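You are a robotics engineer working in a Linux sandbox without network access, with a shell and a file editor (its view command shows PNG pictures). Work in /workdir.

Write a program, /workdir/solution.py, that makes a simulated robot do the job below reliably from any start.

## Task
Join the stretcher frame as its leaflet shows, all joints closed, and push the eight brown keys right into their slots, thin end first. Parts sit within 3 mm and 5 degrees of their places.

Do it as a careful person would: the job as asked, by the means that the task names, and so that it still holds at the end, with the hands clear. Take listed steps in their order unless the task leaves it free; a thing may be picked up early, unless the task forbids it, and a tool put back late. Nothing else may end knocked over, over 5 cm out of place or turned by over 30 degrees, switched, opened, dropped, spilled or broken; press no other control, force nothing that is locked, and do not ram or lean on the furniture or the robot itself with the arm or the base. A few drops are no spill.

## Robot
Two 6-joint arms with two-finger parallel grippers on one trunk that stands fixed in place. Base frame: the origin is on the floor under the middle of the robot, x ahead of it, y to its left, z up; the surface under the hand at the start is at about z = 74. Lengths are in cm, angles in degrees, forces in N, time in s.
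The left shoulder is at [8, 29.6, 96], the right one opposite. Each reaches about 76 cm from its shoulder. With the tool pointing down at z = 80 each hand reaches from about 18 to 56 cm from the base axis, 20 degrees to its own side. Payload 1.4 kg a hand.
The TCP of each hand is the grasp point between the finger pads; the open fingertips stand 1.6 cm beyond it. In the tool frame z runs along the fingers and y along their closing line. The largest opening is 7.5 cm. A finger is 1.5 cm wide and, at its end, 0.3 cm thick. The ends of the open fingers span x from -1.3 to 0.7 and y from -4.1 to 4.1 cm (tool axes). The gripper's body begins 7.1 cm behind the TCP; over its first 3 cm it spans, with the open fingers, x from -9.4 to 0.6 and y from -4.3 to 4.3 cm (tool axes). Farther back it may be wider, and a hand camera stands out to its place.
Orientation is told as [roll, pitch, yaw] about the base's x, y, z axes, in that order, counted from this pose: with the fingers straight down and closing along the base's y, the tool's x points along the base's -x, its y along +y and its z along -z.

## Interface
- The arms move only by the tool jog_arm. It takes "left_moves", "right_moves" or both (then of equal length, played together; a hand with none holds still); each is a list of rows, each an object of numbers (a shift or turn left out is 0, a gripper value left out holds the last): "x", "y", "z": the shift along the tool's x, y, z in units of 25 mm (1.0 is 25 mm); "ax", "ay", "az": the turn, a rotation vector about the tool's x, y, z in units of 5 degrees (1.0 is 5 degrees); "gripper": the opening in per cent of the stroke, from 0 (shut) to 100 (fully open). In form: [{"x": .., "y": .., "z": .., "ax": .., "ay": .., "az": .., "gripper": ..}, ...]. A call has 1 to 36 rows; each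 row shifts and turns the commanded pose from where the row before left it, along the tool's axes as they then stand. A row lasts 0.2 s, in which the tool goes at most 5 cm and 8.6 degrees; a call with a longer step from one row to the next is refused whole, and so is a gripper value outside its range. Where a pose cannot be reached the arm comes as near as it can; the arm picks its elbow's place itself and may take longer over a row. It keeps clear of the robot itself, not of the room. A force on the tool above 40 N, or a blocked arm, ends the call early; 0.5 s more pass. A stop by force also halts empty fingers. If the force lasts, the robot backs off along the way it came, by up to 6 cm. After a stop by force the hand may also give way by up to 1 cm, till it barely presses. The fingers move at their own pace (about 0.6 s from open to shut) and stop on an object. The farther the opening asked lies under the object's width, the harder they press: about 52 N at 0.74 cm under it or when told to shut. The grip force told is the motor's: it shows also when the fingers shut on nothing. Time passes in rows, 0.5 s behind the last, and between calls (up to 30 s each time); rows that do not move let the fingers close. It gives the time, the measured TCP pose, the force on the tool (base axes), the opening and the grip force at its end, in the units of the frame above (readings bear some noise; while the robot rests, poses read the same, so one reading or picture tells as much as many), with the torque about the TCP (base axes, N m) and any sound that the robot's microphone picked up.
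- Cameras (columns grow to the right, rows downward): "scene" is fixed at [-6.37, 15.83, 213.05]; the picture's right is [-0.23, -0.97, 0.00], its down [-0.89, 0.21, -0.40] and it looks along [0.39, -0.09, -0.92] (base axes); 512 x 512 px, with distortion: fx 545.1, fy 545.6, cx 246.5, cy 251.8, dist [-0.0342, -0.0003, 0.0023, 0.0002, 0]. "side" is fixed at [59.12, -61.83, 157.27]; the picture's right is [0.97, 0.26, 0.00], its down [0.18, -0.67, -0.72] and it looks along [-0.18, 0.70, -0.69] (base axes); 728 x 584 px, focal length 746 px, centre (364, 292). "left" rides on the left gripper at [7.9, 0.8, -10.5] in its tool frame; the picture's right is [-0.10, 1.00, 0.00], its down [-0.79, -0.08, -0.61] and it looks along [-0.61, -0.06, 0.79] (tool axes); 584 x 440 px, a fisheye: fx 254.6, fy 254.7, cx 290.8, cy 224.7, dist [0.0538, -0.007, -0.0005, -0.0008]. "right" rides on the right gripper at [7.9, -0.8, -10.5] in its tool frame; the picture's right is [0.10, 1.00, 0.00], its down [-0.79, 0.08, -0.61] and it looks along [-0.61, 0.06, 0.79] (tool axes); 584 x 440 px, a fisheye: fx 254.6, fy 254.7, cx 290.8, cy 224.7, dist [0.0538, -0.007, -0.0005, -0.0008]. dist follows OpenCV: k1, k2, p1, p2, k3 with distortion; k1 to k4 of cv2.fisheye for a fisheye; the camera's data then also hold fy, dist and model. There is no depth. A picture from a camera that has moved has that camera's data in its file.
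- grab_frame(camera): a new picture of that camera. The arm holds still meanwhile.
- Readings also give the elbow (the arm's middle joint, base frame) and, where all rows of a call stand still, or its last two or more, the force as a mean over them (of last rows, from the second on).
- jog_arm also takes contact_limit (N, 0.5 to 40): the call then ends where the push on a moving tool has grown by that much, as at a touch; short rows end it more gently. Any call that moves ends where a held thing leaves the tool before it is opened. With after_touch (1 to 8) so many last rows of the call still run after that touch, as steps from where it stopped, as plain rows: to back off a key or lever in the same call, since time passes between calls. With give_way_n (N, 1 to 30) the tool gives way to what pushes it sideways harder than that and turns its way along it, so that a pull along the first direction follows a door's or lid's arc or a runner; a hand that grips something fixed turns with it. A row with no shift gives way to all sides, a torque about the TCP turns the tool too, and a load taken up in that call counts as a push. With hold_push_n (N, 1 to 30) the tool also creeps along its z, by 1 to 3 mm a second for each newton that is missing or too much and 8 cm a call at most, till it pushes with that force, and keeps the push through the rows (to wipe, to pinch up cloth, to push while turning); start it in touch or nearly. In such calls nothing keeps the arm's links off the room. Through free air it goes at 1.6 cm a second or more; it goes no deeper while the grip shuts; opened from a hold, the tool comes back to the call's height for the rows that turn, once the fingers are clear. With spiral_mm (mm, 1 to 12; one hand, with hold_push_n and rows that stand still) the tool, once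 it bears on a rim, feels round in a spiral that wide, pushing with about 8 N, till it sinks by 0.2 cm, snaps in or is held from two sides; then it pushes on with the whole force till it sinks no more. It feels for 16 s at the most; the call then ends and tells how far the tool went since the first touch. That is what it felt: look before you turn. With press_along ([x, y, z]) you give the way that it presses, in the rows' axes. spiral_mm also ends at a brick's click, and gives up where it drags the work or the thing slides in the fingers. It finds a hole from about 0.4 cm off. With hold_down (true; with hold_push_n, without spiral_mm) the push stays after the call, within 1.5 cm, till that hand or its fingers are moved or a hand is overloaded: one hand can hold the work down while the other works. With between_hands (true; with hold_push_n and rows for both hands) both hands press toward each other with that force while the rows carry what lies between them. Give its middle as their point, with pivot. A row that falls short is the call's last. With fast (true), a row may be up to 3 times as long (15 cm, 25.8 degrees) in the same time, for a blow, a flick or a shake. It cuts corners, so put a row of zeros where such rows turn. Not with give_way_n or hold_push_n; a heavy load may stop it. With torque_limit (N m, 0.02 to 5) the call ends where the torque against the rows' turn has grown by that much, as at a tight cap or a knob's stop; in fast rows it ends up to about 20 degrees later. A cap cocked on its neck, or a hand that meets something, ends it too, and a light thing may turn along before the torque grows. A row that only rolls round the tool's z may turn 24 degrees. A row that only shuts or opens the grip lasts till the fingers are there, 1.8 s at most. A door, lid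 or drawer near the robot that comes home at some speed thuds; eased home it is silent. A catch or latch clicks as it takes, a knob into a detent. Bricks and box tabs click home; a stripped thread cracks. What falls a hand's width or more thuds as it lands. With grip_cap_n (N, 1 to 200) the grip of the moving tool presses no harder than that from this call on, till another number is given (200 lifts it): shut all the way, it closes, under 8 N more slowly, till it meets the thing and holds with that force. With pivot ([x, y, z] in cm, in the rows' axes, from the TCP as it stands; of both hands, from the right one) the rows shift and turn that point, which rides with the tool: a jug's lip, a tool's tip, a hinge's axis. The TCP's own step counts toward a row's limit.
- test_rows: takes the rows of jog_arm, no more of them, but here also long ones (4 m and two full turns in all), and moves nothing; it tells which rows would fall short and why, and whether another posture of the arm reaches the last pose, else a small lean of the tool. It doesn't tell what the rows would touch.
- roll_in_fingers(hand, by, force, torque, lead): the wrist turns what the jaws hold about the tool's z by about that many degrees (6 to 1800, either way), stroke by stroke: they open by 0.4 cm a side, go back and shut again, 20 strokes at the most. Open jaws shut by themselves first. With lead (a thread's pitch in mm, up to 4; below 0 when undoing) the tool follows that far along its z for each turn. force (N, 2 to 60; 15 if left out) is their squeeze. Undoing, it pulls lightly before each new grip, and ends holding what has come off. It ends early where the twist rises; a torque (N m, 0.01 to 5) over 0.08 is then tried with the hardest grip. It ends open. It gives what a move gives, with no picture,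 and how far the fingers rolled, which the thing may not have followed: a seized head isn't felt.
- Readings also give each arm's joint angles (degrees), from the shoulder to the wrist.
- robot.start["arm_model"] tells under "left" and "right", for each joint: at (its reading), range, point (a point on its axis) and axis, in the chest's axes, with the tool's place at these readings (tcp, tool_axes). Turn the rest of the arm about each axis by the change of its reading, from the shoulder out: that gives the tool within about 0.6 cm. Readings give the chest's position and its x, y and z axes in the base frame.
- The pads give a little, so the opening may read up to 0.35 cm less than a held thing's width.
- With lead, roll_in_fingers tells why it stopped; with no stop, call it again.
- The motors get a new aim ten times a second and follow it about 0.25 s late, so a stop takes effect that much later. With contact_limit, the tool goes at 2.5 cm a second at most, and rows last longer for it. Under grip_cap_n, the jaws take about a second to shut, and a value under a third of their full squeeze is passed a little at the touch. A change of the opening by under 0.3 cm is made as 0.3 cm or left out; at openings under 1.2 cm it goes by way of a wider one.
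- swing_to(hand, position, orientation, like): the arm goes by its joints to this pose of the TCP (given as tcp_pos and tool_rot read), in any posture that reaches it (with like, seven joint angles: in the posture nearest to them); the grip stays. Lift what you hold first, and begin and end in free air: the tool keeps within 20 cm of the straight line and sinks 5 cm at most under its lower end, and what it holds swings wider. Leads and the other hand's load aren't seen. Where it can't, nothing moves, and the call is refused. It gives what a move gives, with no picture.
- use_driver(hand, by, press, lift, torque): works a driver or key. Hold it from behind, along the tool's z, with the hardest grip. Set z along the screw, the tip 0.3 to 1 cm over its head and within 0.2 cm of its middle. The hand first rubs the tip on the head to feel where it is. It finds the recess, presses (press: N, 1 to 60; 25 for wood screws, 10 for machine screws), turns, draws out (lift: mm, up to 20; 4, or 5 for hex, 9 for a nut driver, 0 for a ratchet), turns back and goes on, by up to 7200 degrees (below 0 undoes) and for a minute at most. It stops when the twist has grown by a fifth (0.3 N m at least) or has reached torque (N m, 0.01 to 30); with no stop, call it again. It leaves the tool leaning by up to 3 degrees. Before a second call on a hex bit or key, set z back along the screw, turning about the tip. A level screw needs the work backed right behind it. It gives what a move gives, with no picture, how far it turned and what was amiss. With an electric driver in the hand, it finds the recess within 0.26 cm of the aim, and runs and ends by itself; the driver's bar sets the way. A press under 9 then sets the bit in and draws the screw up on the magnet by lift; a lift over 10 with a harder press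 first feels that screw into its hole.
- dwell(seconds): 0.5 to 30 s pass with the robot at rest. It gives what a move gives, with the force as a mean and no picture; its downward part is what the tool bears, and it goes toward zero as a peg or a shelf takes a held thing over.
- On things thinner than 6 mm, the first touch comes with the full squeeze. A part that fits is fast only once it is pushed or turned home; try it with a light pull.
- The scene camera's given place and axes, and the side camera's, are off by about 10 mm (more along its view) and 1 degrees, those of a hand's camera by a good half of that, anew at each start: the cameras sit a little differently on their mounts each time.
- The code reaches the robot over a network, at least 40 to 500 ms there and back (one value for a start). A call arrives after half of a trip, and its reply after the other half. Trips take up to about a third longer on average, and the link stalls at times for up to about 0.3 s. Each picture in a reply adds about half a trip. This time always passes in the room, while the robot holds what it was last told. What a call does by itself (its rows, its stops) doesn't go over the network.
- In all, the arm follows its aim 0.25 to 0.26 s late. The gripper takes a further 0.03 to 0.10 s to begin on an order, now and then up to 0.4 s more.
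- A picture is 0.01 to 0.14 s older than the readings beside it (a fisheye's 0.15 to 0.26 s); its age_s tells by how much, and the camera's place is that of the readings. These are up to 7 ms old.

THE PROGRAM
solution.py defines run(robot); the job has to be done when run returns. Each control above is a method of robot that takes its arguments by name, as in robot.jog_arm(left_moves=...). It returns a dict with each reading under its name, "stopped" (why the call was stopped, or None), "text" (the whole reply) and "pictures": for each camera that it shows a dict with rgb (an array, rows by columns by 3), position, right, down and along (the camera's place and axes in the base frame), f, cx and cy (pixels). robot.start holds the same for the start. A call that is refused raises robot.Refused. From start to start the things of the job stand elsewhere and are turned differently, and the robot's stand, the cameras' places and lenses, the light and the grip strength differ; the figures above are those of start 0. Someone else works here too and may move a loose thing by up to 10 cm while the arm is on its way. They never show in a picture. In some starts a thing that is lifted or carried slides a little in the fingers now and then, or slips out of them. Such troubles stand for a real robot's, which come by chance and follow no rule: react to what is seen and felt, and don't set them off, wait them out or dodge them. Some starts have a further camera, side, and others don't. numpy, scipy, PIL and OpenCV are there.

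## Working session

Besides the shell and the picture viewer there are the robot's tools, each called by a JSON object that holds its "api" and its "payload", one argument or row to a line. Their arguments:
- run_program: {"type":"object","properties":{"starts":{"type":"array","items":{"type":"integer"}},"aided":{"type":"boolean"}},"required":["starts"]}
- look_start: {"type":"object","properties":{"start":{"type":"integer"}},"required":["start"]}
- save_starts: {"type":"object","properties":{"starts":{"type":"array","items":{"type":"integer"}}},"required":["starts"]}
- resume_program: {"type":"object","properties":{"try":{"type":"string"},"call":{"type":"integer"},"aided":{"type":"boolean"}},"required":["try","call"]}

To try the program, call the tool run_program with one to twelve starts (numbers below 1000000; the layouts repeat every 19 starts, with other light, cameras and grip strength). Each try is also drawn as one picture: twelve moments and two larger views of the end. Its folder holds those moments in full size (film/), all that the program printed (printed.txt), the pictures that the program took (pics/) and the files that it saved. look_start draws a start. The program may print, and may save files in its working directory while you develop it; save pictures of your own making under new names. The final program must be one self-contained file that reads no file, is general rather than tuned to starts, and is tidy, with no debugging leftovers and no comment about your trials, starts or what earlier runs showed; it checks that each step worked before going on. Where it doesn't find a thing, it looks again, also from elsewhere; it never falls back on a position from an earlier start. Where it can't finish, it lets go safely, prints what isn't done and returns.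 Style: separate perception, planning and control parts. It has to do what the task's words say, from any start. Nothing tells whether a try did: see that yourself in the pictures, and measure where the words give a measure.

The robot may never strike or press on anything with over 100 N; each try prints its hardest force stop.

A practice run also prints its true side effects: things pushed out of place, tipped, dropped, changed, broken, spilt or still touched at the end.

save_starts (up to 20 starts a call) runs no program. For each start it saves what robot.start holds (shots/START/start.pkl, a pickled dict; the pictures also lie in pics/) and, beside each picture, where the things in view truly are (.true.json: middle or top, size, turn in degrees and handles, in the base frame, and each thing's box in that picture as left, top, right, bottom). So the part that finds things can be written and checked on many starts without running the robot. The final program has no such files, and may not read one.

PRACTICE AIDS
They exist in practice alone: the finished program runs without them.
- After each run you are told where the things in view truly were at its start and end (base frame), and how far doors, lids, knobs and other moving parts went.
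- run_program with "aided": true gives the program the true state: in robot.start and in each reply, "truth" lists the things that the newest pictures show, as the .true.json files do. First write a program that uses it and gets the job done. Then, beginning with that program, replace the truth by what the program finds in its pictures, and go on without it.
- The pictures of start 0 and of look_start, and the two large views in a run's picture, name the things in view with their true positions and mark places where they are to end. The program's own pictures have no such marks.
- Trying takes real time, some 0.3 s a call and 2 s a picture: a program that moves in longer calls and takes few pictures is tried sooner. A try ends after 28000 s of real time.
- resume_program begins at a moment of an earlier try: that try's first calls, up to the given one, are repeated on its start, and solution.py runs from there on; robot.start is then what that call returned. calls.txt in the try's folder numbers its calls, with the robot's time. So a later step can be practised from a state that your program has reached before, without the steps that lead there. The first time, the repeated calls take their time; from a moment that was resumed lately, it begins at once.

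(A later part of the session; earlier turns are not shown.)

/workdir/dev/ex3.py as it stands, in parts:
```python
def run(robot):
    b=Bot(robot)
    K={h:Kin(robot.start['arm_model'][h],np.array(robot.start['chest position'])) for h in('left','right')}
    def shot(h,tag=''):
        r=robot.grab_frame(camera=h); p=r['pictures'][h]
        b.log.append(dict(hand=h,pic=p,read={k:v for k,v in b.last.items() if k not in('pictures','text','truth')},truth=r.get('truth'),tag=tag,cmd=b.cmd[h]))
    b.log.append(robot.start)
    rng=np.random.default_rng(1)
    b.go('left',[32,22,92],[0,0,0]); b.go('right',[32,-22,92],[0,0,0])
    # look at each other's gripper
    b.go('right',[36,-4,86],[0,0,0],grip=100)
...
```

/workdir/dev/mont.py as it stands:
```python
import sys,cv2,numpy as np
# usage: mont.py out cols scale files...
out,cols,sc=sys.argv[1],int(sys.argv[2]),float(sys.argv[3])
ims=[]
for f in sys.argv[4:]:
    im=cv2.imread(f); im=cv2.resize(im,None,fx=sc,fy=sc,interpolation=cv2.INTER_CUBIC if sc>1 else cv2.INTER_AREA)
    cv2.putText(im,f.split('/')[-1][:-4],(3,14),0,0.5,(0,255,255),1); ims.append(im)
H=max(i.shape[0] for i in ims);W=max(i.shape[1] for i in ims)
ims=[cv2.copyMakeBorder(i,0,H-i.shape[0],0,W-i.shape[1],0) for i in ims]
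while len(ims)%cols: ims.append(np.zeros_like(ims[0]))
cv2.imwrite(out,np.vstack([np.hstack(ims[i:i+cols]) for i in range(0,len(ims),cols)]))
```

View /workdir/pics/a.png

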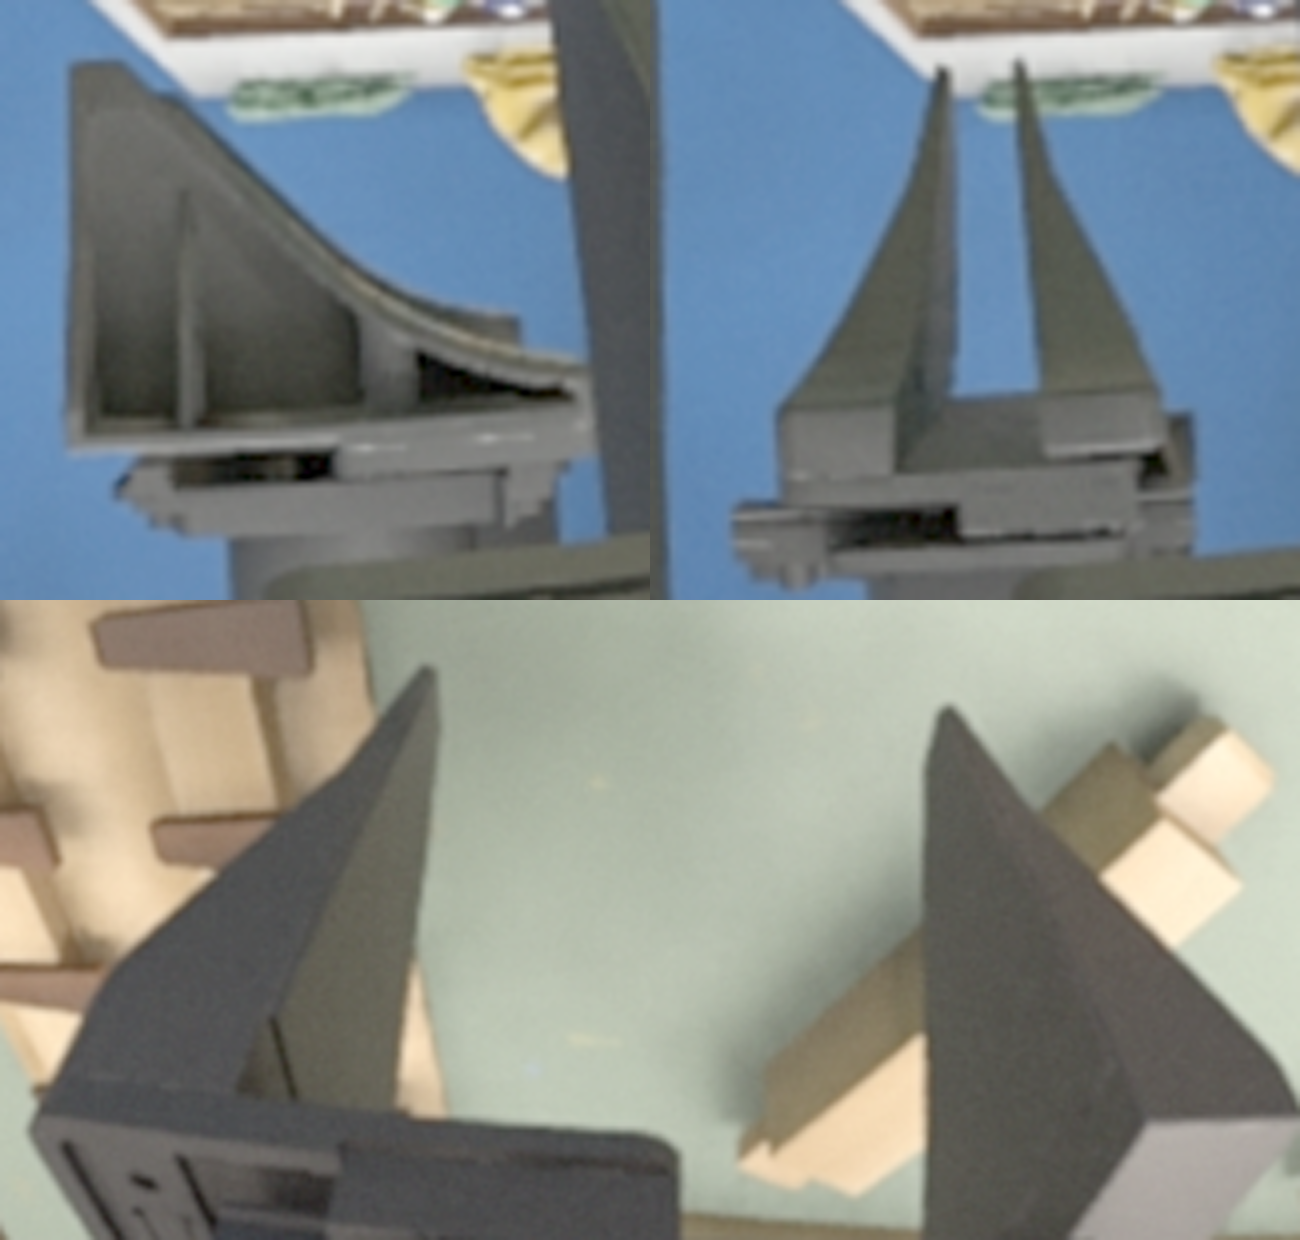

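```bash
mkdir -p /workdir/src; cd /workdir; cat > src/10_geometry.py <<'E'
"""Join a stretcher frame and key its corners with two arms.

Lengths are in cm, angles in degrees, forces in N. Poses are 4 x 4 matrices in the base frame.
The file has five parts: geometry, perception, arm control, planning and the job itself.
"""
import itertools

import cv2
import numpy as np
from scipy.spatial.transform import Rotation

# ======================================================================================
# Geometry
# ======================================================================================

TABLE_Z = 74.0
UP = np.array([0.0, 0.0, 1.0])
TOOL_DOWN = np.diag([-1.0, 1.0, -1.0])


def rot(vector):
    """Rotation matrix of a rotation vector in degrees."""
    return cv2.Rodrigues(np.radians(np.asarray(vector, float)))[0]


def rot_vector(matrix):
    return Rotation.from_matrix(matrix).as_rotvec(degrees=True)


def pose(position=(0, 0, 0), matrix=None):
    out = np.eye(4)
    out[:3, 3] = position
    if matrix is not None:
        out[:3, :3] = matrix
    return out


def flat(x, y, z, yaw=0.0):
    """Level pose at a point, turned about the vertical."""
    return pose((x, y, z), rot((0, 0, yaw)))


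def inverse(p):
    return pose(-p[:3, :3].T @ p[:3, 3], p[:3, :3].T)


def apply(p, points):
    return np.asarray(points, float) @ p[:3, :3].T + p[:3, 3]


def shifted(p, offset):
    return pose(p[:3, 3] + offset, p[:3, :3])


def nudged(p, step):
    """The pose shifted by step[:3] and turned about its own origin by step[3:]."""
    return pose(p[:3, 3] + step[:3], rot(step[3:]) @ p[:3, :3])


def difference(a, b):
    """The step that nudges b onto a."""
    return np.r_[a[:3, 3] - b[:3, 3], rot_vector(a[:3, :3] @ b[:3, :3].T)]


def yaw_of(p):
    return np.degrees(np.arctan2(p[1, 0], p[0, 0]))


def wrap(angle, period=360.0):
    return (angle + period / 2) % period - period / 2


def unit(v):
    return v / (np.linalg.norm(v, axis=-1, keepdims=True) + 1e-12)


def norm(v):
    return float(np.linalg.norm(v))


E
cat > src/20_shapes.py <<'E'
# ======================================================================================
# Perception: shapes of the parts
# ======================================================================================

BENCH, WOOD, WOOD_SIDE, BROWN, HOLE, FINGER, UNKNOWN = range(7)

BAR_HEIGHT, BAR_WIDTH, BRACE_WIDTH = 3.4, 3.2, 2.6
LONG_HALF, SHORT_HALF, TENON_LENGTH = 20.0, 6.8, 2.2
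TENON_HEIGHT, TENON_INSET, CHAMFER, PLAY = 1.0, 0.4, 0.2, 0.05
CORNER_AT = LONG_HALF - BAR_WIDTH / 2
LONG_SLOT_AT, SHORT_SLOT_AT = 13.0, 3.0
SLOT_WIDTH, SLOT_HEIGHT = 1.6, 0.6
KEY_HALF, KEY_THICK, KEY_HEAD, KEY_TIP = 2.5, 0.5, 1.8, 1.2
RACK_HALF, RACK_PLATE, RACK_TOP = (11.0, 7.5), 0.5, 1.7
RAIL_AT, RAIL_WIDTH, RAIL_HALF = 4.0, 2.4, 10.5
BAR_Z = TABLE_Z + BAR_HEIGHT / 2
# Sections of a finger: tool z, from x, to x, inner and outer face counted from the pad.
FINGER_SECTIONS = ((-5.2, -6.6, 0.65, 0.3, 2.5), (-0.9, -2.8, 0.7, 0.1, 0.85),
                   (1.6, -0.5, 0.7, 0.0, 0.2))

BLOCK_FACES = ((0, 1, 3, 2), (4, 5, 7, 6), (0, 1, 5, 4), (2, 3, 7, 6), (0, 2, 6, 4), (1, 3, 7, 5))
BLOCK_EDGES = [(tuple(sorted(set(f) & set(g))), (i, j))
               for (i, f), (j, g) in itertools.combinations(enumerate(BLOCK_FACES), 2)
               if len(set(f) & set(g)) == 2]


def loft(sections):
    """Convex blocks between rectangles (x, y0, y1, z0, z1) that follow each other along x."""
    rings = [[(x, y, z) for y in (y0, y1) for z in (z0, z1)] for x, y0, y1, z0, z1 in sections]
    return [np.array(a + b, float) for a, b in zip(rings, rings[1:])]


def box(x0, x1, y0, y1, z0, z1):
    return loft([(x0, y0, y1, z0, z1), (x1, y0, y1, z0, z1)])


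def taper(sections):
    """Like loft, for centred rectangles (x, width, height)."""
    return loft([(x, -w / 2, w / 2, -h / 2, h / 2) for x, w, h in sections])


class Shape:
    """Convex blocks with a material each, and points along their edges."""

    def __init__(self, groups, spacing=0.2):
        self.corners = np.array([b for blocks, _ in groups for b in blocks])
        self.material = np.array([m for blocks, m in groups for _ in blocks])
        quads = self.corners[:, np.array(BLOCK_FACES)]
        normal = unit(np.cross(quads[:, :, 2] - quads[:, :, 0], quads[:, :, 3] - quads[:, :, 1]))
        outward = quads.mean(2) - self.corners.mean(1)[:, None]
        self.normal = normal * np.sign((normal * outward).sum(-1, keepdims=True))
        self.offset = (self.normal * quads.mean(2)).sum(-1)
        rows = []
        for block, corners in enumerate(self.corners):
            for (a, b), faces in BLOCK_EDGES:
                length = norm(corners[b] - corners[a])
                count = int(round(length / spacing))
                rows += [(block, a, b, *faces, k, (k + 0.5) / count) for k in range(count)]
        rows = np.array(rows)
        block, a, b, face_a, face_b, self.rank = rows[:, :6].astype(int).T
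        self.source = (block, a, b, rows[:, 6:])
        start, end = self.corners[block, a], self.corners[block, b]
        self.points = start + rows[:, 6:] * (end - start)
        self.tangents = unit(end - start)
        self.sides = np.stack([self.normal[block, face_a], self.normal[block, face_b]], 1)
        self.spacing = spacing


def hole(at, width, height):
    """A dark opening in a bar's inner face."""
    return box(at - width / 2, at + width / 2, BAR_WIDTH / 2 - 0.02, BAR_WIDTH / 2 + 0.003,
               -height / 2, height / 2)


def long_shape():
    """x runs along the bar, y out of the face with the mortises, z up."""
    holes = hole(0, BRACE_WIDTH - 2 * TENON_INSET + 2 * PLAY, TENON_HEIGHT + 2 * PLAY)
    for s in (-1, 1):
        holes += hole(s * CORNER_AT, BAR_WIDTH - 2 * TENON_INSET + 2 * PLAY, TENON_HEIGHT + 2 * PLAY)
        holes += hole(s * LONG_SLOT_AT, SLOT_WIDTH, SLOT_HEIGHT)
    body = taper([(-LONG_HALF, BAR_WIDTH, BAR_HEIGHT), (LONG_HALF, BAR_WIDTH, BAR_HEIGHT)])
    return Shape([(body, WOOD), (holes, HOLE)])


def short_shape(width, slots):
    """x runs along the bar, y out of the face with the key slots, z up."""
    blocks = taper([(-SHORT_HALF, width, BAR_HEIGHT), (SHORT_HALF, width, BAR_HEIGHT)])
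    w, h, end = width - 2 * TENON_INSET, TENON_HEIGHT, SHORT_HALF + TENON_LENGTH
    holes = []
    for s in (-1, 1):
        blocks += taper([(s * SHORT_HALF, w, h), (s * (end - CHAMFER), w, h),
                         (s * end, w - 2 * CHAMFER, h - 2 * CHAMFER)])
        if slots:
            holes += hole(s * SHORT_SLOT_AT, SLOT_WIDTH, SLOT_HEIGHT)
    return Shape([(blocks, WOOD), (holes, HOLE)])


def key_shape():
    """x points to the thin end, z up."""
    bevel = KEY_THICK / 4
    return Shape([(taper([(-KEY_HALF, KEY_HEAD, KEY_THICK), (KEY_HALF - CHAMFER, KEY_TIP, KEY_THICK),
                          (KEY_HALF, KEY_TIP - 2 * bevel, KEY_THICK - 2 * bevel)]), BROWN)], 0.1)


def rack_shape():
    """x runs along the rails; the origin lies on the bench."""
    blocks = box(-RACK_HALF[0], RACK_HALF[0], -RACK_HALF[1], RACK_HALF[1], 0, RACK_PLATE)
    for y in (-RAIL_AT, RAIL_AT):
        blocks += box(-RAIL_HALF, RAIL_HALF, y - RAIL_WIDTH / 2, y + RAIL_WIDTH / 2, RACK_PLATE, RACK_TOP)
    return Shape([(blocks, WOOD)])


def gripper_shape(opening, margin=0.0):
    """The fingers and the gripper's body in the tool frame."""
    fingers = []
    for s in (-1, 1):
        rings = [(z + margin, x0 - margin, x1 + margin, s * (opening / 2 + inner - margin),
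                  s * (opening / 2 + outer + margin)) for z, x0, x1, inner, outer in FINGER_SECTIONS]
        fingers += [b[:, [1, 2, 0]] for b in loft(rings)]
    base = FINGER_SECTIONS[0][0] + 0.3
    reach = max(opening / 2 + 3.0, 5.2)
    roots = [box(-9.4, 1.0, *sorted((s * (opening / 2 - 0.1), s * (opening / 2 + 3.0))), -7.0, base)[0]
             for s in (-1, 1)]
    body = box(-9.4, 1.2, -reach, reach, -20.0, -5.9)
    return Shape([(fingers, FINGER), (roots + body, UNKNOWN)], 0.1)


E
cat > src/30_edges.py <<'E'
# ======================================================================================
# Perception: fitting shapes to the edges in a picture
# ======================================================================================

# How bright and how red each material looks, on a rough scale.
LOOK_BRIGHT = np.array([0.0, 0.5, -0.4, -0.7, -1.6, -1.6, 0.0])
LOOK_RED = np.array([-1.0, 0.4, 0.3, 1.0, 0.5, 0.0, 0.0])


class Body:
    """A shape at a pose. spread holds the pose's standard deviations (3 shifts, 3 turns)."""

    def __init__(self, shape, where, spread=None, rides=False, traced=True):
        self.shape, self.pose = shape, where
        self.spread = None if spread is None else np.array(spread, float)
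        self.rides = rides          # the pose is told in the camera's frame
        self.traced = traced        # False: it only hides other things
        self.shown = self.matched = 0
        self.covariance = None


class View:
    """One picture with its lens and the pose that the camera is believed to have."""

    def __init__(self, picture, where=None):
        self.rgb = np.asarray(picture["rgb"], np.float32)
        self.focal = np.array([picture["f"], picture.get("fy", picture["f"])], float)
        self.centre = np.array([picture["cx"], picture["cy"]], float)
        self.dist = np.array(picture.get("dist", np.zeros(5)), float)
        self.fisheye = picture.get("model") == "fisheye"
        axes = np.stack([picture["right"], picture["down"], picture["along"]], 1)
        self.told = pose(picture["position"], Rotation.from_matrix(axes).as_matrix())
        self.pose = self.told if where is None else where
        self.covariance = None
        lit = cv2.blur(self.rgb.max(2), (5, 5)) > 9
        self.usable = cv2.erode(cv2.morphologyEx(lit.astype(np.uint8), cv2.MORPH_CLOSE, np.ones((15, 15))),
                                np.ones((13, 13)), borderValue=0) > 0

    def pixels(self, local):
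        """Picture points of points in the camera's frame."""
        x, y, z = np.moveaxis(local, -1, 0)
        k = self.dist
        if self.fisheye:
            r = np.hypot(x, y) + 1e-9
            t = np.minimum(np.arctan2(r, z), 1.7)
            t2 = t * t
            scale = t * (1 + t2 * (k[0] + t2 * (k[1] + t2 * (k[2] + t2 * k[3])))) / r
            u, v = x * scale, y * scale
        else:
            z = np.maximum(z, 1e-3)
            x, y = np.clip(x / z, -1.2, 1.2), np.clip(y / z, -1.2, 1.2)
            r2 = x * x + y * y
            scale = 1 + r2 * (k[0] + r2 * (k[1] + r2 * k[4]))
            u = x * scale + 2 * k[2] * x * y + k[3] * (r2 + 2 * x * x)
            v = y * scale + 2 * k[3] * x * y + k[2] * (r2 + 2 * y * y)
        return np.stack([u, v], -1) * self.focal + self.centre

    def project(self, points):
        return self.pixels(apply(inverse(self.pose), points))

    def inside(self, pixels):
        rows, columns = self.usable.shape
        u = np.clip(np.rint(pixels[..., 0]).astype(int), 0, columns - 1)
        v = np.clip(np.rint(pixels[..., 1]).astype(int), 0, rows - 1)
        return self.usable[v, u]

    def local(self, body):
        return body.pose if body.rides else inverse(self.pose) @ body.pose


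def sample(image, pixels):
    """Values of an image at an array of picture points."""
    grid = pixels.reshape(pixels.shape[0], -1, 2).astype(np.float32)
    values = cv2.remap(image, grid, None, cv2.INTER_LINEAR, borderMode=cv2.BORDER_REPLICATE)
    return values.reshape(pixels.shape[:-1] + image.shape[2:])


def cast(view, bodies, rays):
    """For unit rays in the camera's frame: the distance, body and look of what each one meets."""
    distance = np.full(len(rays), np.inf)
    owner = np.full(len(rays), -1)
    look = np.full(len(rays), BENCH)
    up = view.pose[2, :3]
    for index, body in enumerate(bodies):
        shape, place = body.shape, view.local(body)
        corners = apply(place, shape.corners.reshape(-1, 3))
        middle = corners.mean(0)
        radius = np.linalg.norm(corners - middle, axis=1).max()
        near = np.flatnonzero(np.linalg.norm(np.cross(rays, middle), axis=1) < radius)
        if not len(near):
            continue
        normal = shape.normal @ place[:3, :3].T
        slope = np.einsum("bfk,nk->nbf", normal, rays[near])
        reach = (shape.offset + normal @ place[:3, 3]) / np.where(np.abs(slope) < 1e-9, 1e-9, slope)
        entries = np.where(slope < 0, reach, -np.inf)
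        enter, leave = entries.max(2), np.where(slope < 0, np.inf, reach).min(2)
        enter = np.where((enter < leave) & (enter > 0), enter, np.inf)
        block = enter.argmin(1)
        rows = np.arange(len(near))
        first = enter[rows, block]
        material = shape.material[block]
        upright = normal[block, entries[rows, block].argmax(1)] @ up < 0.5
        material = np.where((material == WOOD) & upright, WOOD_SIDE, material)
        closer = first < distance[near]
        hit = near[closer]
        distance[hit], owner[hit], look[hit] = first[closer], index, material[closer]
    return distance, owner, look


class Outline:
    """The points on edges of the bodies that should show in a view, with the looks on both sides."""

    def __init__(self, view, bodies, pitch=4.0):
        found = []
        for index, body in enumerate(bodies):
            if not body.traced:
                continue
            shape, place = body.shape, view.local(body)
            points = apply(place, shape.points)
            tangents = shape.tangents @ place[:3, :3].T
            facing = (np.einsum("nsk,nk->ns", shape.sides @ place[:3, :3].T, points) < 0).any(1)
            pixels = view.pixels(points)
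            along = view.pixels(points + shape.spacing * tangents) - pixels
            every = 2 ** np.clip(np.rint(np.log2(pitch / (np.linalg.norm(along, axis=1) + 1e-6))), 0, 6)
            keep = np.flatnonzero(facing & view.inside(pixels) & ((shape.rank + every // 2) % every == 0))
            found.append((np.full(len(keep), index), keep, points[keep], tangents[keep], along[keep]))
        body, number, points, tangents, along = (np.concatenate(column) for column in zip(*found))
        depth = np.linalg.norm(points, axis=1)
        across = unit(np.cross(points, tangents)) * (depth / view.focal[0])[:, None]
        normals = unit(along[:, ::-1] * (1, -1))
        normals *= np.sign(((view.pixels(points + across) - view.pixels(points)) * normals).sum(1))[:, None]
        offsets = np.array([-0.3, 0.3, -2.0, 2.0])[:, None, None]
        distance, owner, look = (a.reshape(4, -1) for a in
                                 cast(view, bodies, unit(points + offsets * across).reshape(-1, 3)))
        own = ((owner[:2] == body) & (np.abs(distance[:2] - depth) < 0.02 * depth)).any(0)
        covered = (distance[:2] < 0.98 * depth).any(0) | ((distance[2:] < 0.98 * depth) & (owner[2:] != body)).any(0)
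        bright = LOOK_BRIGHT[look[1]] - LOOK_BRIGHT[look[0]]
        red = LOOK_RED[look[1]] - LOOK_RED[look[0]]
        on_bench = (look[:2] == BENCH).any(0) & ~(look[:2] == FINGER).any(0)
        keep = own & ~covered & (look[0] != look[1]) & ~(look == UNKNOWN).any(0)
        self.body, self.number, self.normals = body[keep], number[keep], normals[keep]
        self.looks = look[:2, keep]
        self.clean = (look[:2] == look[2:]).all(0)[keep]
        self.signature = unit(np.stack([np.where(on_bench, 0.25, 1.0) * bright, red], 1))[keep]

    def points(self, view, bodies):
        """The outline in the camera's frame, at the present poses."""
        out = np.zeros((len(self.body), 3))
        for index in np.unique(self.body):
            mine = self.body == index
            out[mine] = apply(view.local(bodies[index]), bodies[index].shape.points[self.number[mine]])
        return out


def trace(view, outline, pixels, reach):
    """Looks along each normal for the expected step in colour; gives its offset and whether it is there."""
    offsets = np.arange(-reach - 3.0, reach + 3.01, 0.5)
    along = outline.normals[:, ::-1] * (1, -1)
    grid = (pixels[:, None, None] + offsets[None, :, None, None] * outline.normals[:, None, None]
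            + np.array([-1.5, -0.5, 0.5, 1.5])[None, None, :, None] * along[:, None, None])
    colour = sample(view.rgb, grid).mean(2)
    logs = np.log(colour + 10)
    bright, red = logs[..., :2].mean(2), 3.5 * (logs[..., 0] - logs[..., 1])
    signal = outline.signature[:, :1] * bright + outline.signature[:, 1:] * red
    step = (signal[:, 6:] + signal[:, 5:-1] - signal[:, 1:-5] - signal[:, :-6])[:, 3:-3] / 2
    middle = offsets[6:-6]
    peak = np.ones_like(step, bool)
    peak[:, 1:] &= step[:, 1:] >= step[:, :-1]
    peak[:, :-1] &= step[:, :-1] >= step[:, 1:]
    merit = np.sqrt(np.maximum(step, 0)) * peak * (1 - 0.5 * (middle / reach) ** 2)
    best = merit.argmax(1)
    rows = np.arange(len(best))
    found = (step[rows, best] > 0.13) & (best > 0) & (best < len(middle) - 1)
    window = colour[rows[:, None], best[:, None] + 6 + np.arange(-4, 5)] ** GAMMA
    mix = np.stack([window[..., :2].mean(2), 3.0 * (window[..., 0] - window[..., 1])], 2)
    rise = np.einsum("nsk,nk->ns", np.diff(mix, axis=1), mix[:, -1] - mix[:, 0])
    rise = np.maximum(rise - 0.3 * rise.max(1, keepdims=True), 0)
    fine = rise @ (0.5 * np.arange(-3.5, 4)) / (rise.sum(1) + 1e-9)
    return middle[best] + fine, found


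GAMMA = 1.0


def fit(view, bodies, camera_spread=None, reaches=(8, 5, 3, 2)):
    """Moves the camera and the bodies that have a spread until their outlines lie on the picture's edges.

    Each body is told how many of its outline points should show and how many of them matched.
    """
    free = [(view, camera_spread)] if camera_spread is not None else []
    free += [(body, body.spread) for body in bodies if body.spread is not None]
    start = [thing.pose.copy() for thing, _ in free]
    prior = np.zeros((6 * len(free), 6 * len(free)))
    for k, (thing, spread) in enumerate(free):
        spread = np.asarray(spread, float)
        prior[6 * k:6 * k + 6, 6 * k:6 * k + 6] = np.diag(spread ** -2) if spread.ndim == 1 else np.linalg.inv(spread)
    normal = prior
    for reach in reaches:
        outline = Outline(view, bodies, 4.0 if reach < 5 else 7.0)
        if len(outline.body) < 4:
            error, found = np.zeros(len(outline.body)), np.zeros(len(outline.body), bool)
            break
        points = outline.points(view, bodies)
        pixels = view.pixels(points)
        offset, found = trace(view, outline, pixels, reach)
        target = pixels + offset[:, None] * outline.normals
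        riding = np.array([body.rides for body in bodies])[outline.body]
        for scale in (0.6 * reach, 0.35 * reach, 0.2 * reach):
            error = ((target - pixels) * outline.normals).sum(1)
            if not free:
                break
            slope = np.stack([((view.pixels(points + 0.01 * e) - pixels) * outline.normals).sum(1) * 100
                              for e in np.eye(3)], 1)
            jacobian = np.zeros((len(points), len(prior)))
            for k, (thing, _) in enumerate(free):
                if thing is view:
                    mine, origin, sign, axes = ~riding, 0.0, -1, view.pose[:3, :3]
                else:
                    mine, origin, sign = outline.body == bodies.index(thing), view.local(thing)[:3, 3], 1
                    axes = np.eye(3) if thing.rides else view.pose[:3, :3]
                jacobian[mine, 6 * k:6 * k + 3] = sign * slope[mine] @ axes.T
                jacobian[mine, 6 * k + 3:6 * k + 6] = sign * np.radians(
                    np.cross(points[mine] - origin, slope[mine]) @ axes.T)
            weight = found * np.where(outline.clean, 1.0, 0.4) / (1 + (error / max(scale, 0.5)) ** 2) ** 2
            weight /= max(0.8, 0.3 * reach) ** 2
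            drift = np.concatenate([difference(thing.pose, p) for (thing, _), p in zip(free, start)])
            normal = prior + jacobian.T @ (weight[:, None] * jacobian)
            step = np.linalg.solve(normal, jacobian.T @ (weight * error) - prior @ drift)
            for k, (thing, _) in enumerate(free):
                thing.pose = nudged(thing.pose, step[6 * k:6 * k + 6])
            points = outline.points(view, bodies)
            pixels = view.pixels(points)
        outline.target, outline.found = target, found
    covariance = np.linalg.inv(normal) if free else None
    for k, (thing, _) in enumerate(free):
        thing.covariance = covariance[6 * k:6 * k + 6, 6 * k:6 * k + 6]
    good = found & (np.abs(error) < 1.0)
    for index, body in enumerate(bodies):
        body.shown, body.matched = int((outline.body == index).sum()), int(good[outline.body == index].sum())
    outline.error, outline.good = error, good
    return outline


E
cat > dev/lib.py <<'E'
import glob,os,pickle,json,sys,time
def source(upto='99'):
    return ''.join(open(f).read() for f in sorted(glob.glob('/workdir/src/*.py')) if os.path.basename(f)[:2]<=upto)
exec(compile(source(os.environ.get('UPTO','99')),'solution','exec'))
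def draw(view,bodies,outline=None,sc=2,crop=None):
    im=cv2.resize(view.rgb.astype(np.uint8)[...,::-1],None,fx=sc,fy=sc,interpolation=cv2.INTER_CUBIC)
    o=outline or Outline(view,bodies)
    px=view.pixels(o.points(view,bodies))
    g=getattr(o,'good',np.ones(len(px),bool))
    for p,k in zip(px,g):
        cv2.circle(im,tuple(np.rint(((p+.5)*sc-.5)*16).astype(int).tolist()),16,(255,0,0) if k else (0,0,255),-1,cv2.LINE_AA,4)
    if crop: im=im[crop[1]*sc:crop[3]*sc,crop[0]*sc:crop[2]*sc]
    return im
def grid(ims,cols):
    H=max(i.shape[0] for i in ims);W=max(i.shape[1] for i in ims)
    ims=[cv2.copyMakeBorder(i,0,H-i.shape[0],0,W-i.shape[1],0) for i in ims]
    while len(ims)%cols: ims.append(np.zeros_like(ims[0]))
    return np.vstack([np.hstack(ims[i:i+cols]) for i in range(0,len(ims),cols)])
def true_pose(t):
    n=t['name'];x,y,z=t['centre'];a=t['yaw']
    if n in('stamped stretcher bar','long stretcher bar'): return 'long',flat(x,y,BAR_Z,a+180)
    if n=='short stretcher bar': return 'short',flat(x,y,BAR_Z,a+90)
    if n=='cross brace': return 'brace',flat(x,y,BAR_Z,a+90)
    if n=='canvas key': return 'key',flat(x,y,z+.05,a+90)
    if n=='key rest': return 'rack',flat(x,y,74,a+90)
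    return None,None
def read_pose(r,h): return pose(r[h+'_tcp_pos'],Rotation.from_euler('xyz',r[h+'_tool_rot'],degrees=True).as_matrix()@TOOL_DOWN)
np.set_printoptions(precision=2,suppress=True,linewidth=170)
E
cat > dev/t1.py <<'E'
from lib import *
log=pickle.load(open('/workdir/runs/005_start14/log.pkl','rb'))
SH=dict(long=long_shape(),short=short_shape(3.2,1),brace=short_shape(2.6,0),key=key_shape(),rack=rack_shape())
ims=[]
for e in [e for e in log[1:] if e.get('tag')=='cal'][0:48:8]:
    v=View(e['pic']);h=e['hand']
    B=[Body(SH[k],p) for k,p in map(true_pose,log[0]['truth']) if k]
    B.append(Body(gripper_shape(e['read'][h+'_grip_width']),inverse(v.told)@read_pose(e['read'],h),rides=True))
    ims.append(draw(v,B,sc=1))
cv2.imwrite('/workdir/pics/a.png',grid(ims,3))
E
cd dev; python3 t1.py
```

```text
(no output)
```

View /workdir/pics/a.png

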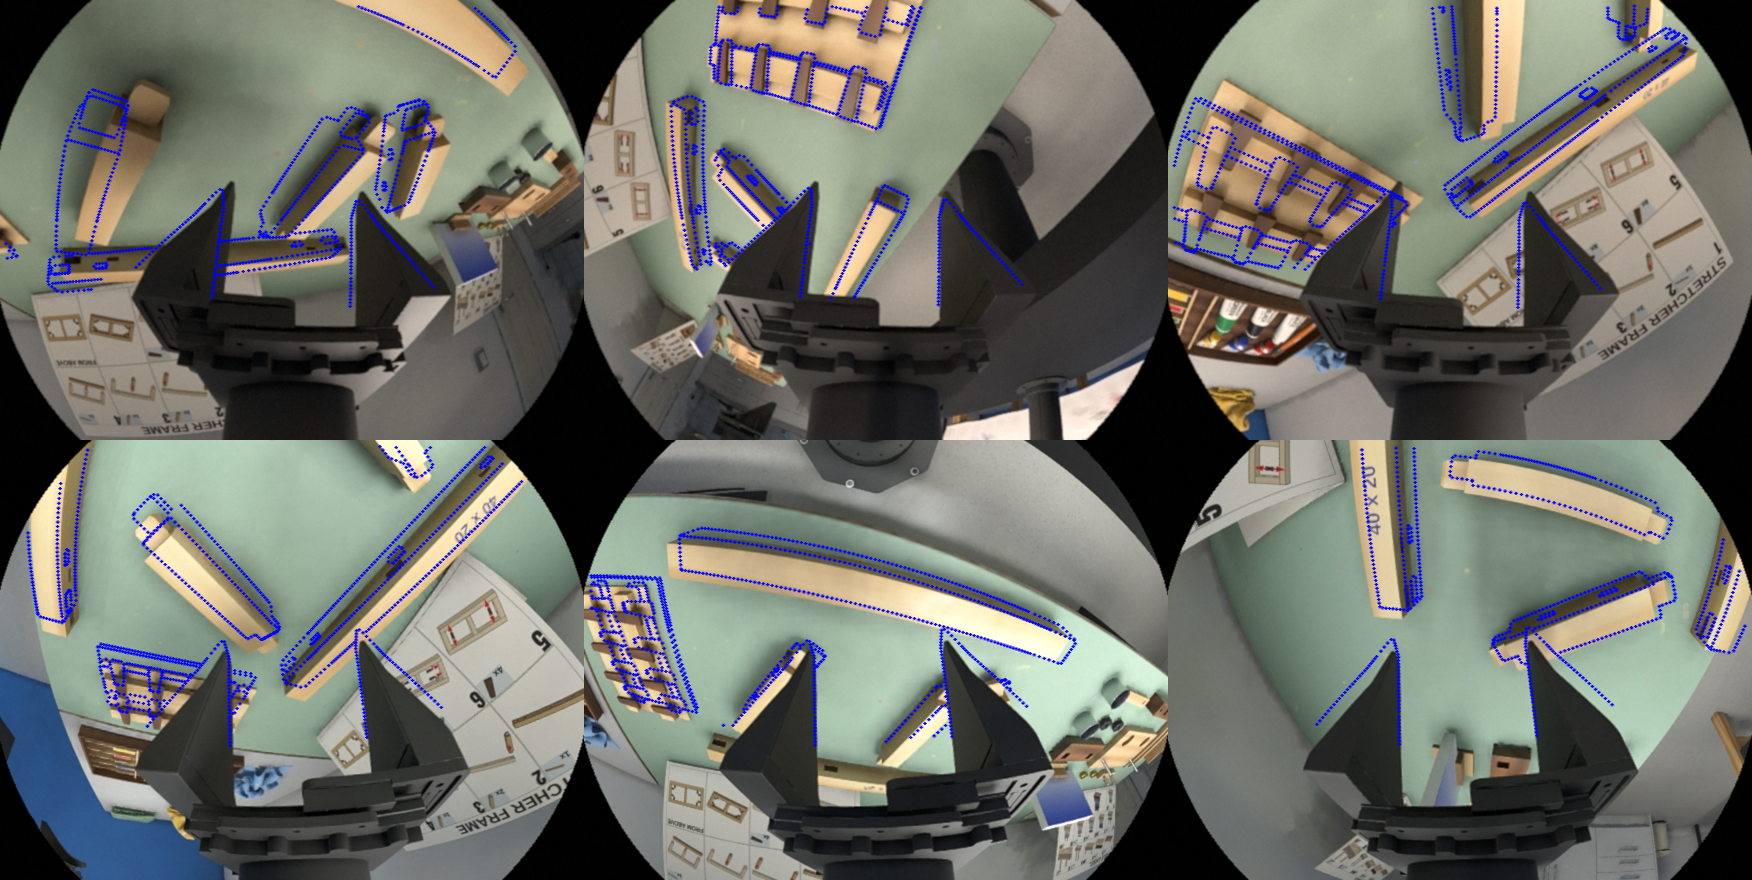

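```bash
cd /workdir/dev; sed -i "s/if n=='short stretcher bar': return 'short',flat(x,y,BAR_Z,a+90)/if n=='short stretcher bar': return 'short',flat(x,y,BAR_Z,a-90)/" lib.py; cat > t2.py <<'E'
from lib import *
ims=[]
for s in range(19):
    d=pickle.load(open(f'/workdir/shots/{s}/start.pkl','rb'))
    line=f'{s:2d}'
    for c in ('scene','left','right'):
        v=View(d['pictures'][c])
        X,Y=np.meshgrid(np.arange(28,70,.5),np.arange(-15,45,.5))
        px=v.project(np.stack([X,Y,X*0+75],-1)); col=sample(cv2.GaussianBlur(v.rgb,(0,0),1),px)[v.inside(px)]
        L=np.log(col+5); a=L[:,0]-L[:,1]; b=L[:,1]-L[:,2]
        ok=col[:,1]>70
        h,e=np.histogram(a[ok&(a<-.03)],np.arange(-.5,0,.02)); m=e[h.argmax()]+.01
        t=ok&(abs(a-m)<.04); w=(a>m+.13)&(col[:,0]>150)&(b>np.median(b[t]))
        line+=f' | {c[0]} bench {m:.2f} {np.median(b[t]):.2f} G{np.median(col[t,1]):.0f} wood a{np.percentile(a[w],[5,50])} b{np.median(b[w]):.2f} R{np.median(col[w,0]):.0f}'
    print(line)
E
python3 t2.py
```

```text
 0 | s bench -0.11 0.14 G140 wood a[0.08 0.15] b0.27 R189 | l bench -0.15 0.11 G171 wood a[0.02 0.09] b0.24 R215 | r bench -0.13 0.13 G205 wood a[0.   0.06] b0.25 R243
 1 | s bench -0.13 0.14 G162 wood a[0.03 0.13] b0.27 R189 | l bench -0.11 0.16 G190 wood a[0.04 0.13] b0.30 R231 | r bench -0.09 0.16 G202 wood a[0.05 0.07] b0.25 R243
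 2 | s bench -0.19 0.06 G157 wood a[-0.02  0.04] b0.17 R194 | l bench -0.09 0.14 G204 wood a[0.06 0.11] b0.26 R245 | r bench -0.21 0.07 G181 wood a[-0.06  0.01] b0.16 R208
 3 | s bench -0.11 0.12 G160 wood a[0.04 0.14] b0.24 R201 | l bench -0.11 0.15 G201 wood a[0.03 0.1 ] b0.30 R234 | r bench -0.09 0.10 G204 wood a[0.04 0.08] b0.22 R217
 4 | s bench -0.15 0.12 G179 wood a[-0.    0.11] b0.24 R212 | l bench -0.13 0.14 G205 wood a[0.   0.12] b0.28 R234 | r bench -0.13 0.12 G220 wood a[0.   0.08] b0.25 R237
 5 | s bench -0.17 0.08 G151 wood a[0.01 0.09] b0.19 R195 | l bench -0.15 0.08 G181 wood a[0.02 0.1 ] b0.21 R230 | r bench -0.15 0.08 G196 wood a[-0.01  0.06] b0.18 R237
 6 | s bench -0.15 0.14 G161 wood a[0.01 0.11] b0.26 R207 | l bench -0.11 0.15 G175 wood a[0.05 0.14] b0.29 R225 | r bench -0.09 0.16 G167 wood a[0.06 0.13] b0.27 R217
 7 | s bench -0.09 0.14 G165 wood a[0.08 0.18] b0.28 R209 | l bench -0.11 0.12 G212 wood a[0.03 0.13] b0.26 R229 | r bench -0.11 0.11 G192 wood a[0.03 0.11] b0.23 R219
 8 | s bench -0.13 0.13 G199 wood a[0.   0.04] b0.23 R251 | l bench -0.17 0.12 G203 wood a[-0.02  0.02] b0.22 R241 | r bench -0.07 0.11 G230 wood a[0.06 0.08] b0.24 R172
 9 | s bench -0.13 0.09 G140 wood a[0.06 0.13] b0.22 R179 | l bench -0.15 0.08 G170 wood a[0.01 0.1 ] b0.22 R213 | r bench -0.11 0.10 G185 wood a[0.04 0.1 ] b0.21 R228
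10 | s bench -0.11 0.10 G181 wood a[0.03 0.1 ] b0.21 R212 | l bench -0.09 0.10 G234 wood a[0.05 0.12] b0.27 R192 | r bench -0.07 0.10 G227 wood a[0.07 0.11] b0.24 R195
11 | s bench -0.11 0.14 G167 wood a[0.06 0.14] b0.27 R205 | l bench -0.13 0.10 G193 wood a[0.01 0.11] b0.25 R226 | r bench -0.15 0.08 G207 wood a[-0.    0.05] b0.18 R237
12 | s bench -0.09 0.09 G146 wood a[0.07 0.17] b0.22 R200 | l bench -0.15 0.07 G171 wood a[0.01 0.1 ] b0.20 R219 | r bench -0.11 0.07 G195 wood a[0.03 0.08] b0.20 R238
13 | s bench -0.09 0.08 G197 wood a[0.04 0.08] b0.19 R239 | l bench -0.13 0.10 G191 wood a[0.   0.03] b0.22 R207 | r bench -0.05 0.11 G225 wood a[0.08 0.11] b0.27 R172
14 | s bench -0.15 0.12 G172 wood a[0.01 0.09] b0.24 R220 | l bench -0.13 0.11 G196 wood a[0.01 0.08] b0.24 R233 | r bench -0.07 0.15 G200 wood a[0.07 0.12] b0.26 R236
15 | s bench -0.19 0.04 G171 wood a[0.   0.07] b0.16 R203 | l bench -0.13 0.06 G171 wood a[0.06 0.14] b0.20 R201 | r bench -0.17 0.02 G168 wood a[-0.02  0.04] b0.15 R189
16 | s bench -0.11 0.12 G174 wood a[0.06 0.12] b0.24 R234 | l bench -0.11 0.12 G220 wood a[0.03 0.09] b0.24 R193 | r bench -0.07 0.13 G194 wood a[0.06 0.09] b0.22 R244
17 | s bench -0.09 0.14 G147 wood a[0.09 0.15] b0.25 R208 | l bench -0.11 0.16 G134 wood a[0.09 0.16] b0.30 R196 | r bench -0.11 0.13 G161 wood a[0.05 0.11] b0.24 R209
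18 | s bench -0.11 0.12 G155 wood a[0.05 0.12] b0.24 R204 | l bench -0.13 0.12 G217 wood a[0.   0.05] b0.24 R244 | r bench -0.11 0.09 G217 wood a[0.02 0.06] b0.22 R241
```

```bash
cd /workdir; python3 dev/mont.py pics/a.png 3 1 shots/8/pics/000_right.png shots/10/pics/000_left.png shots/13/pics/000_right.png
```

```text
(no output)
```

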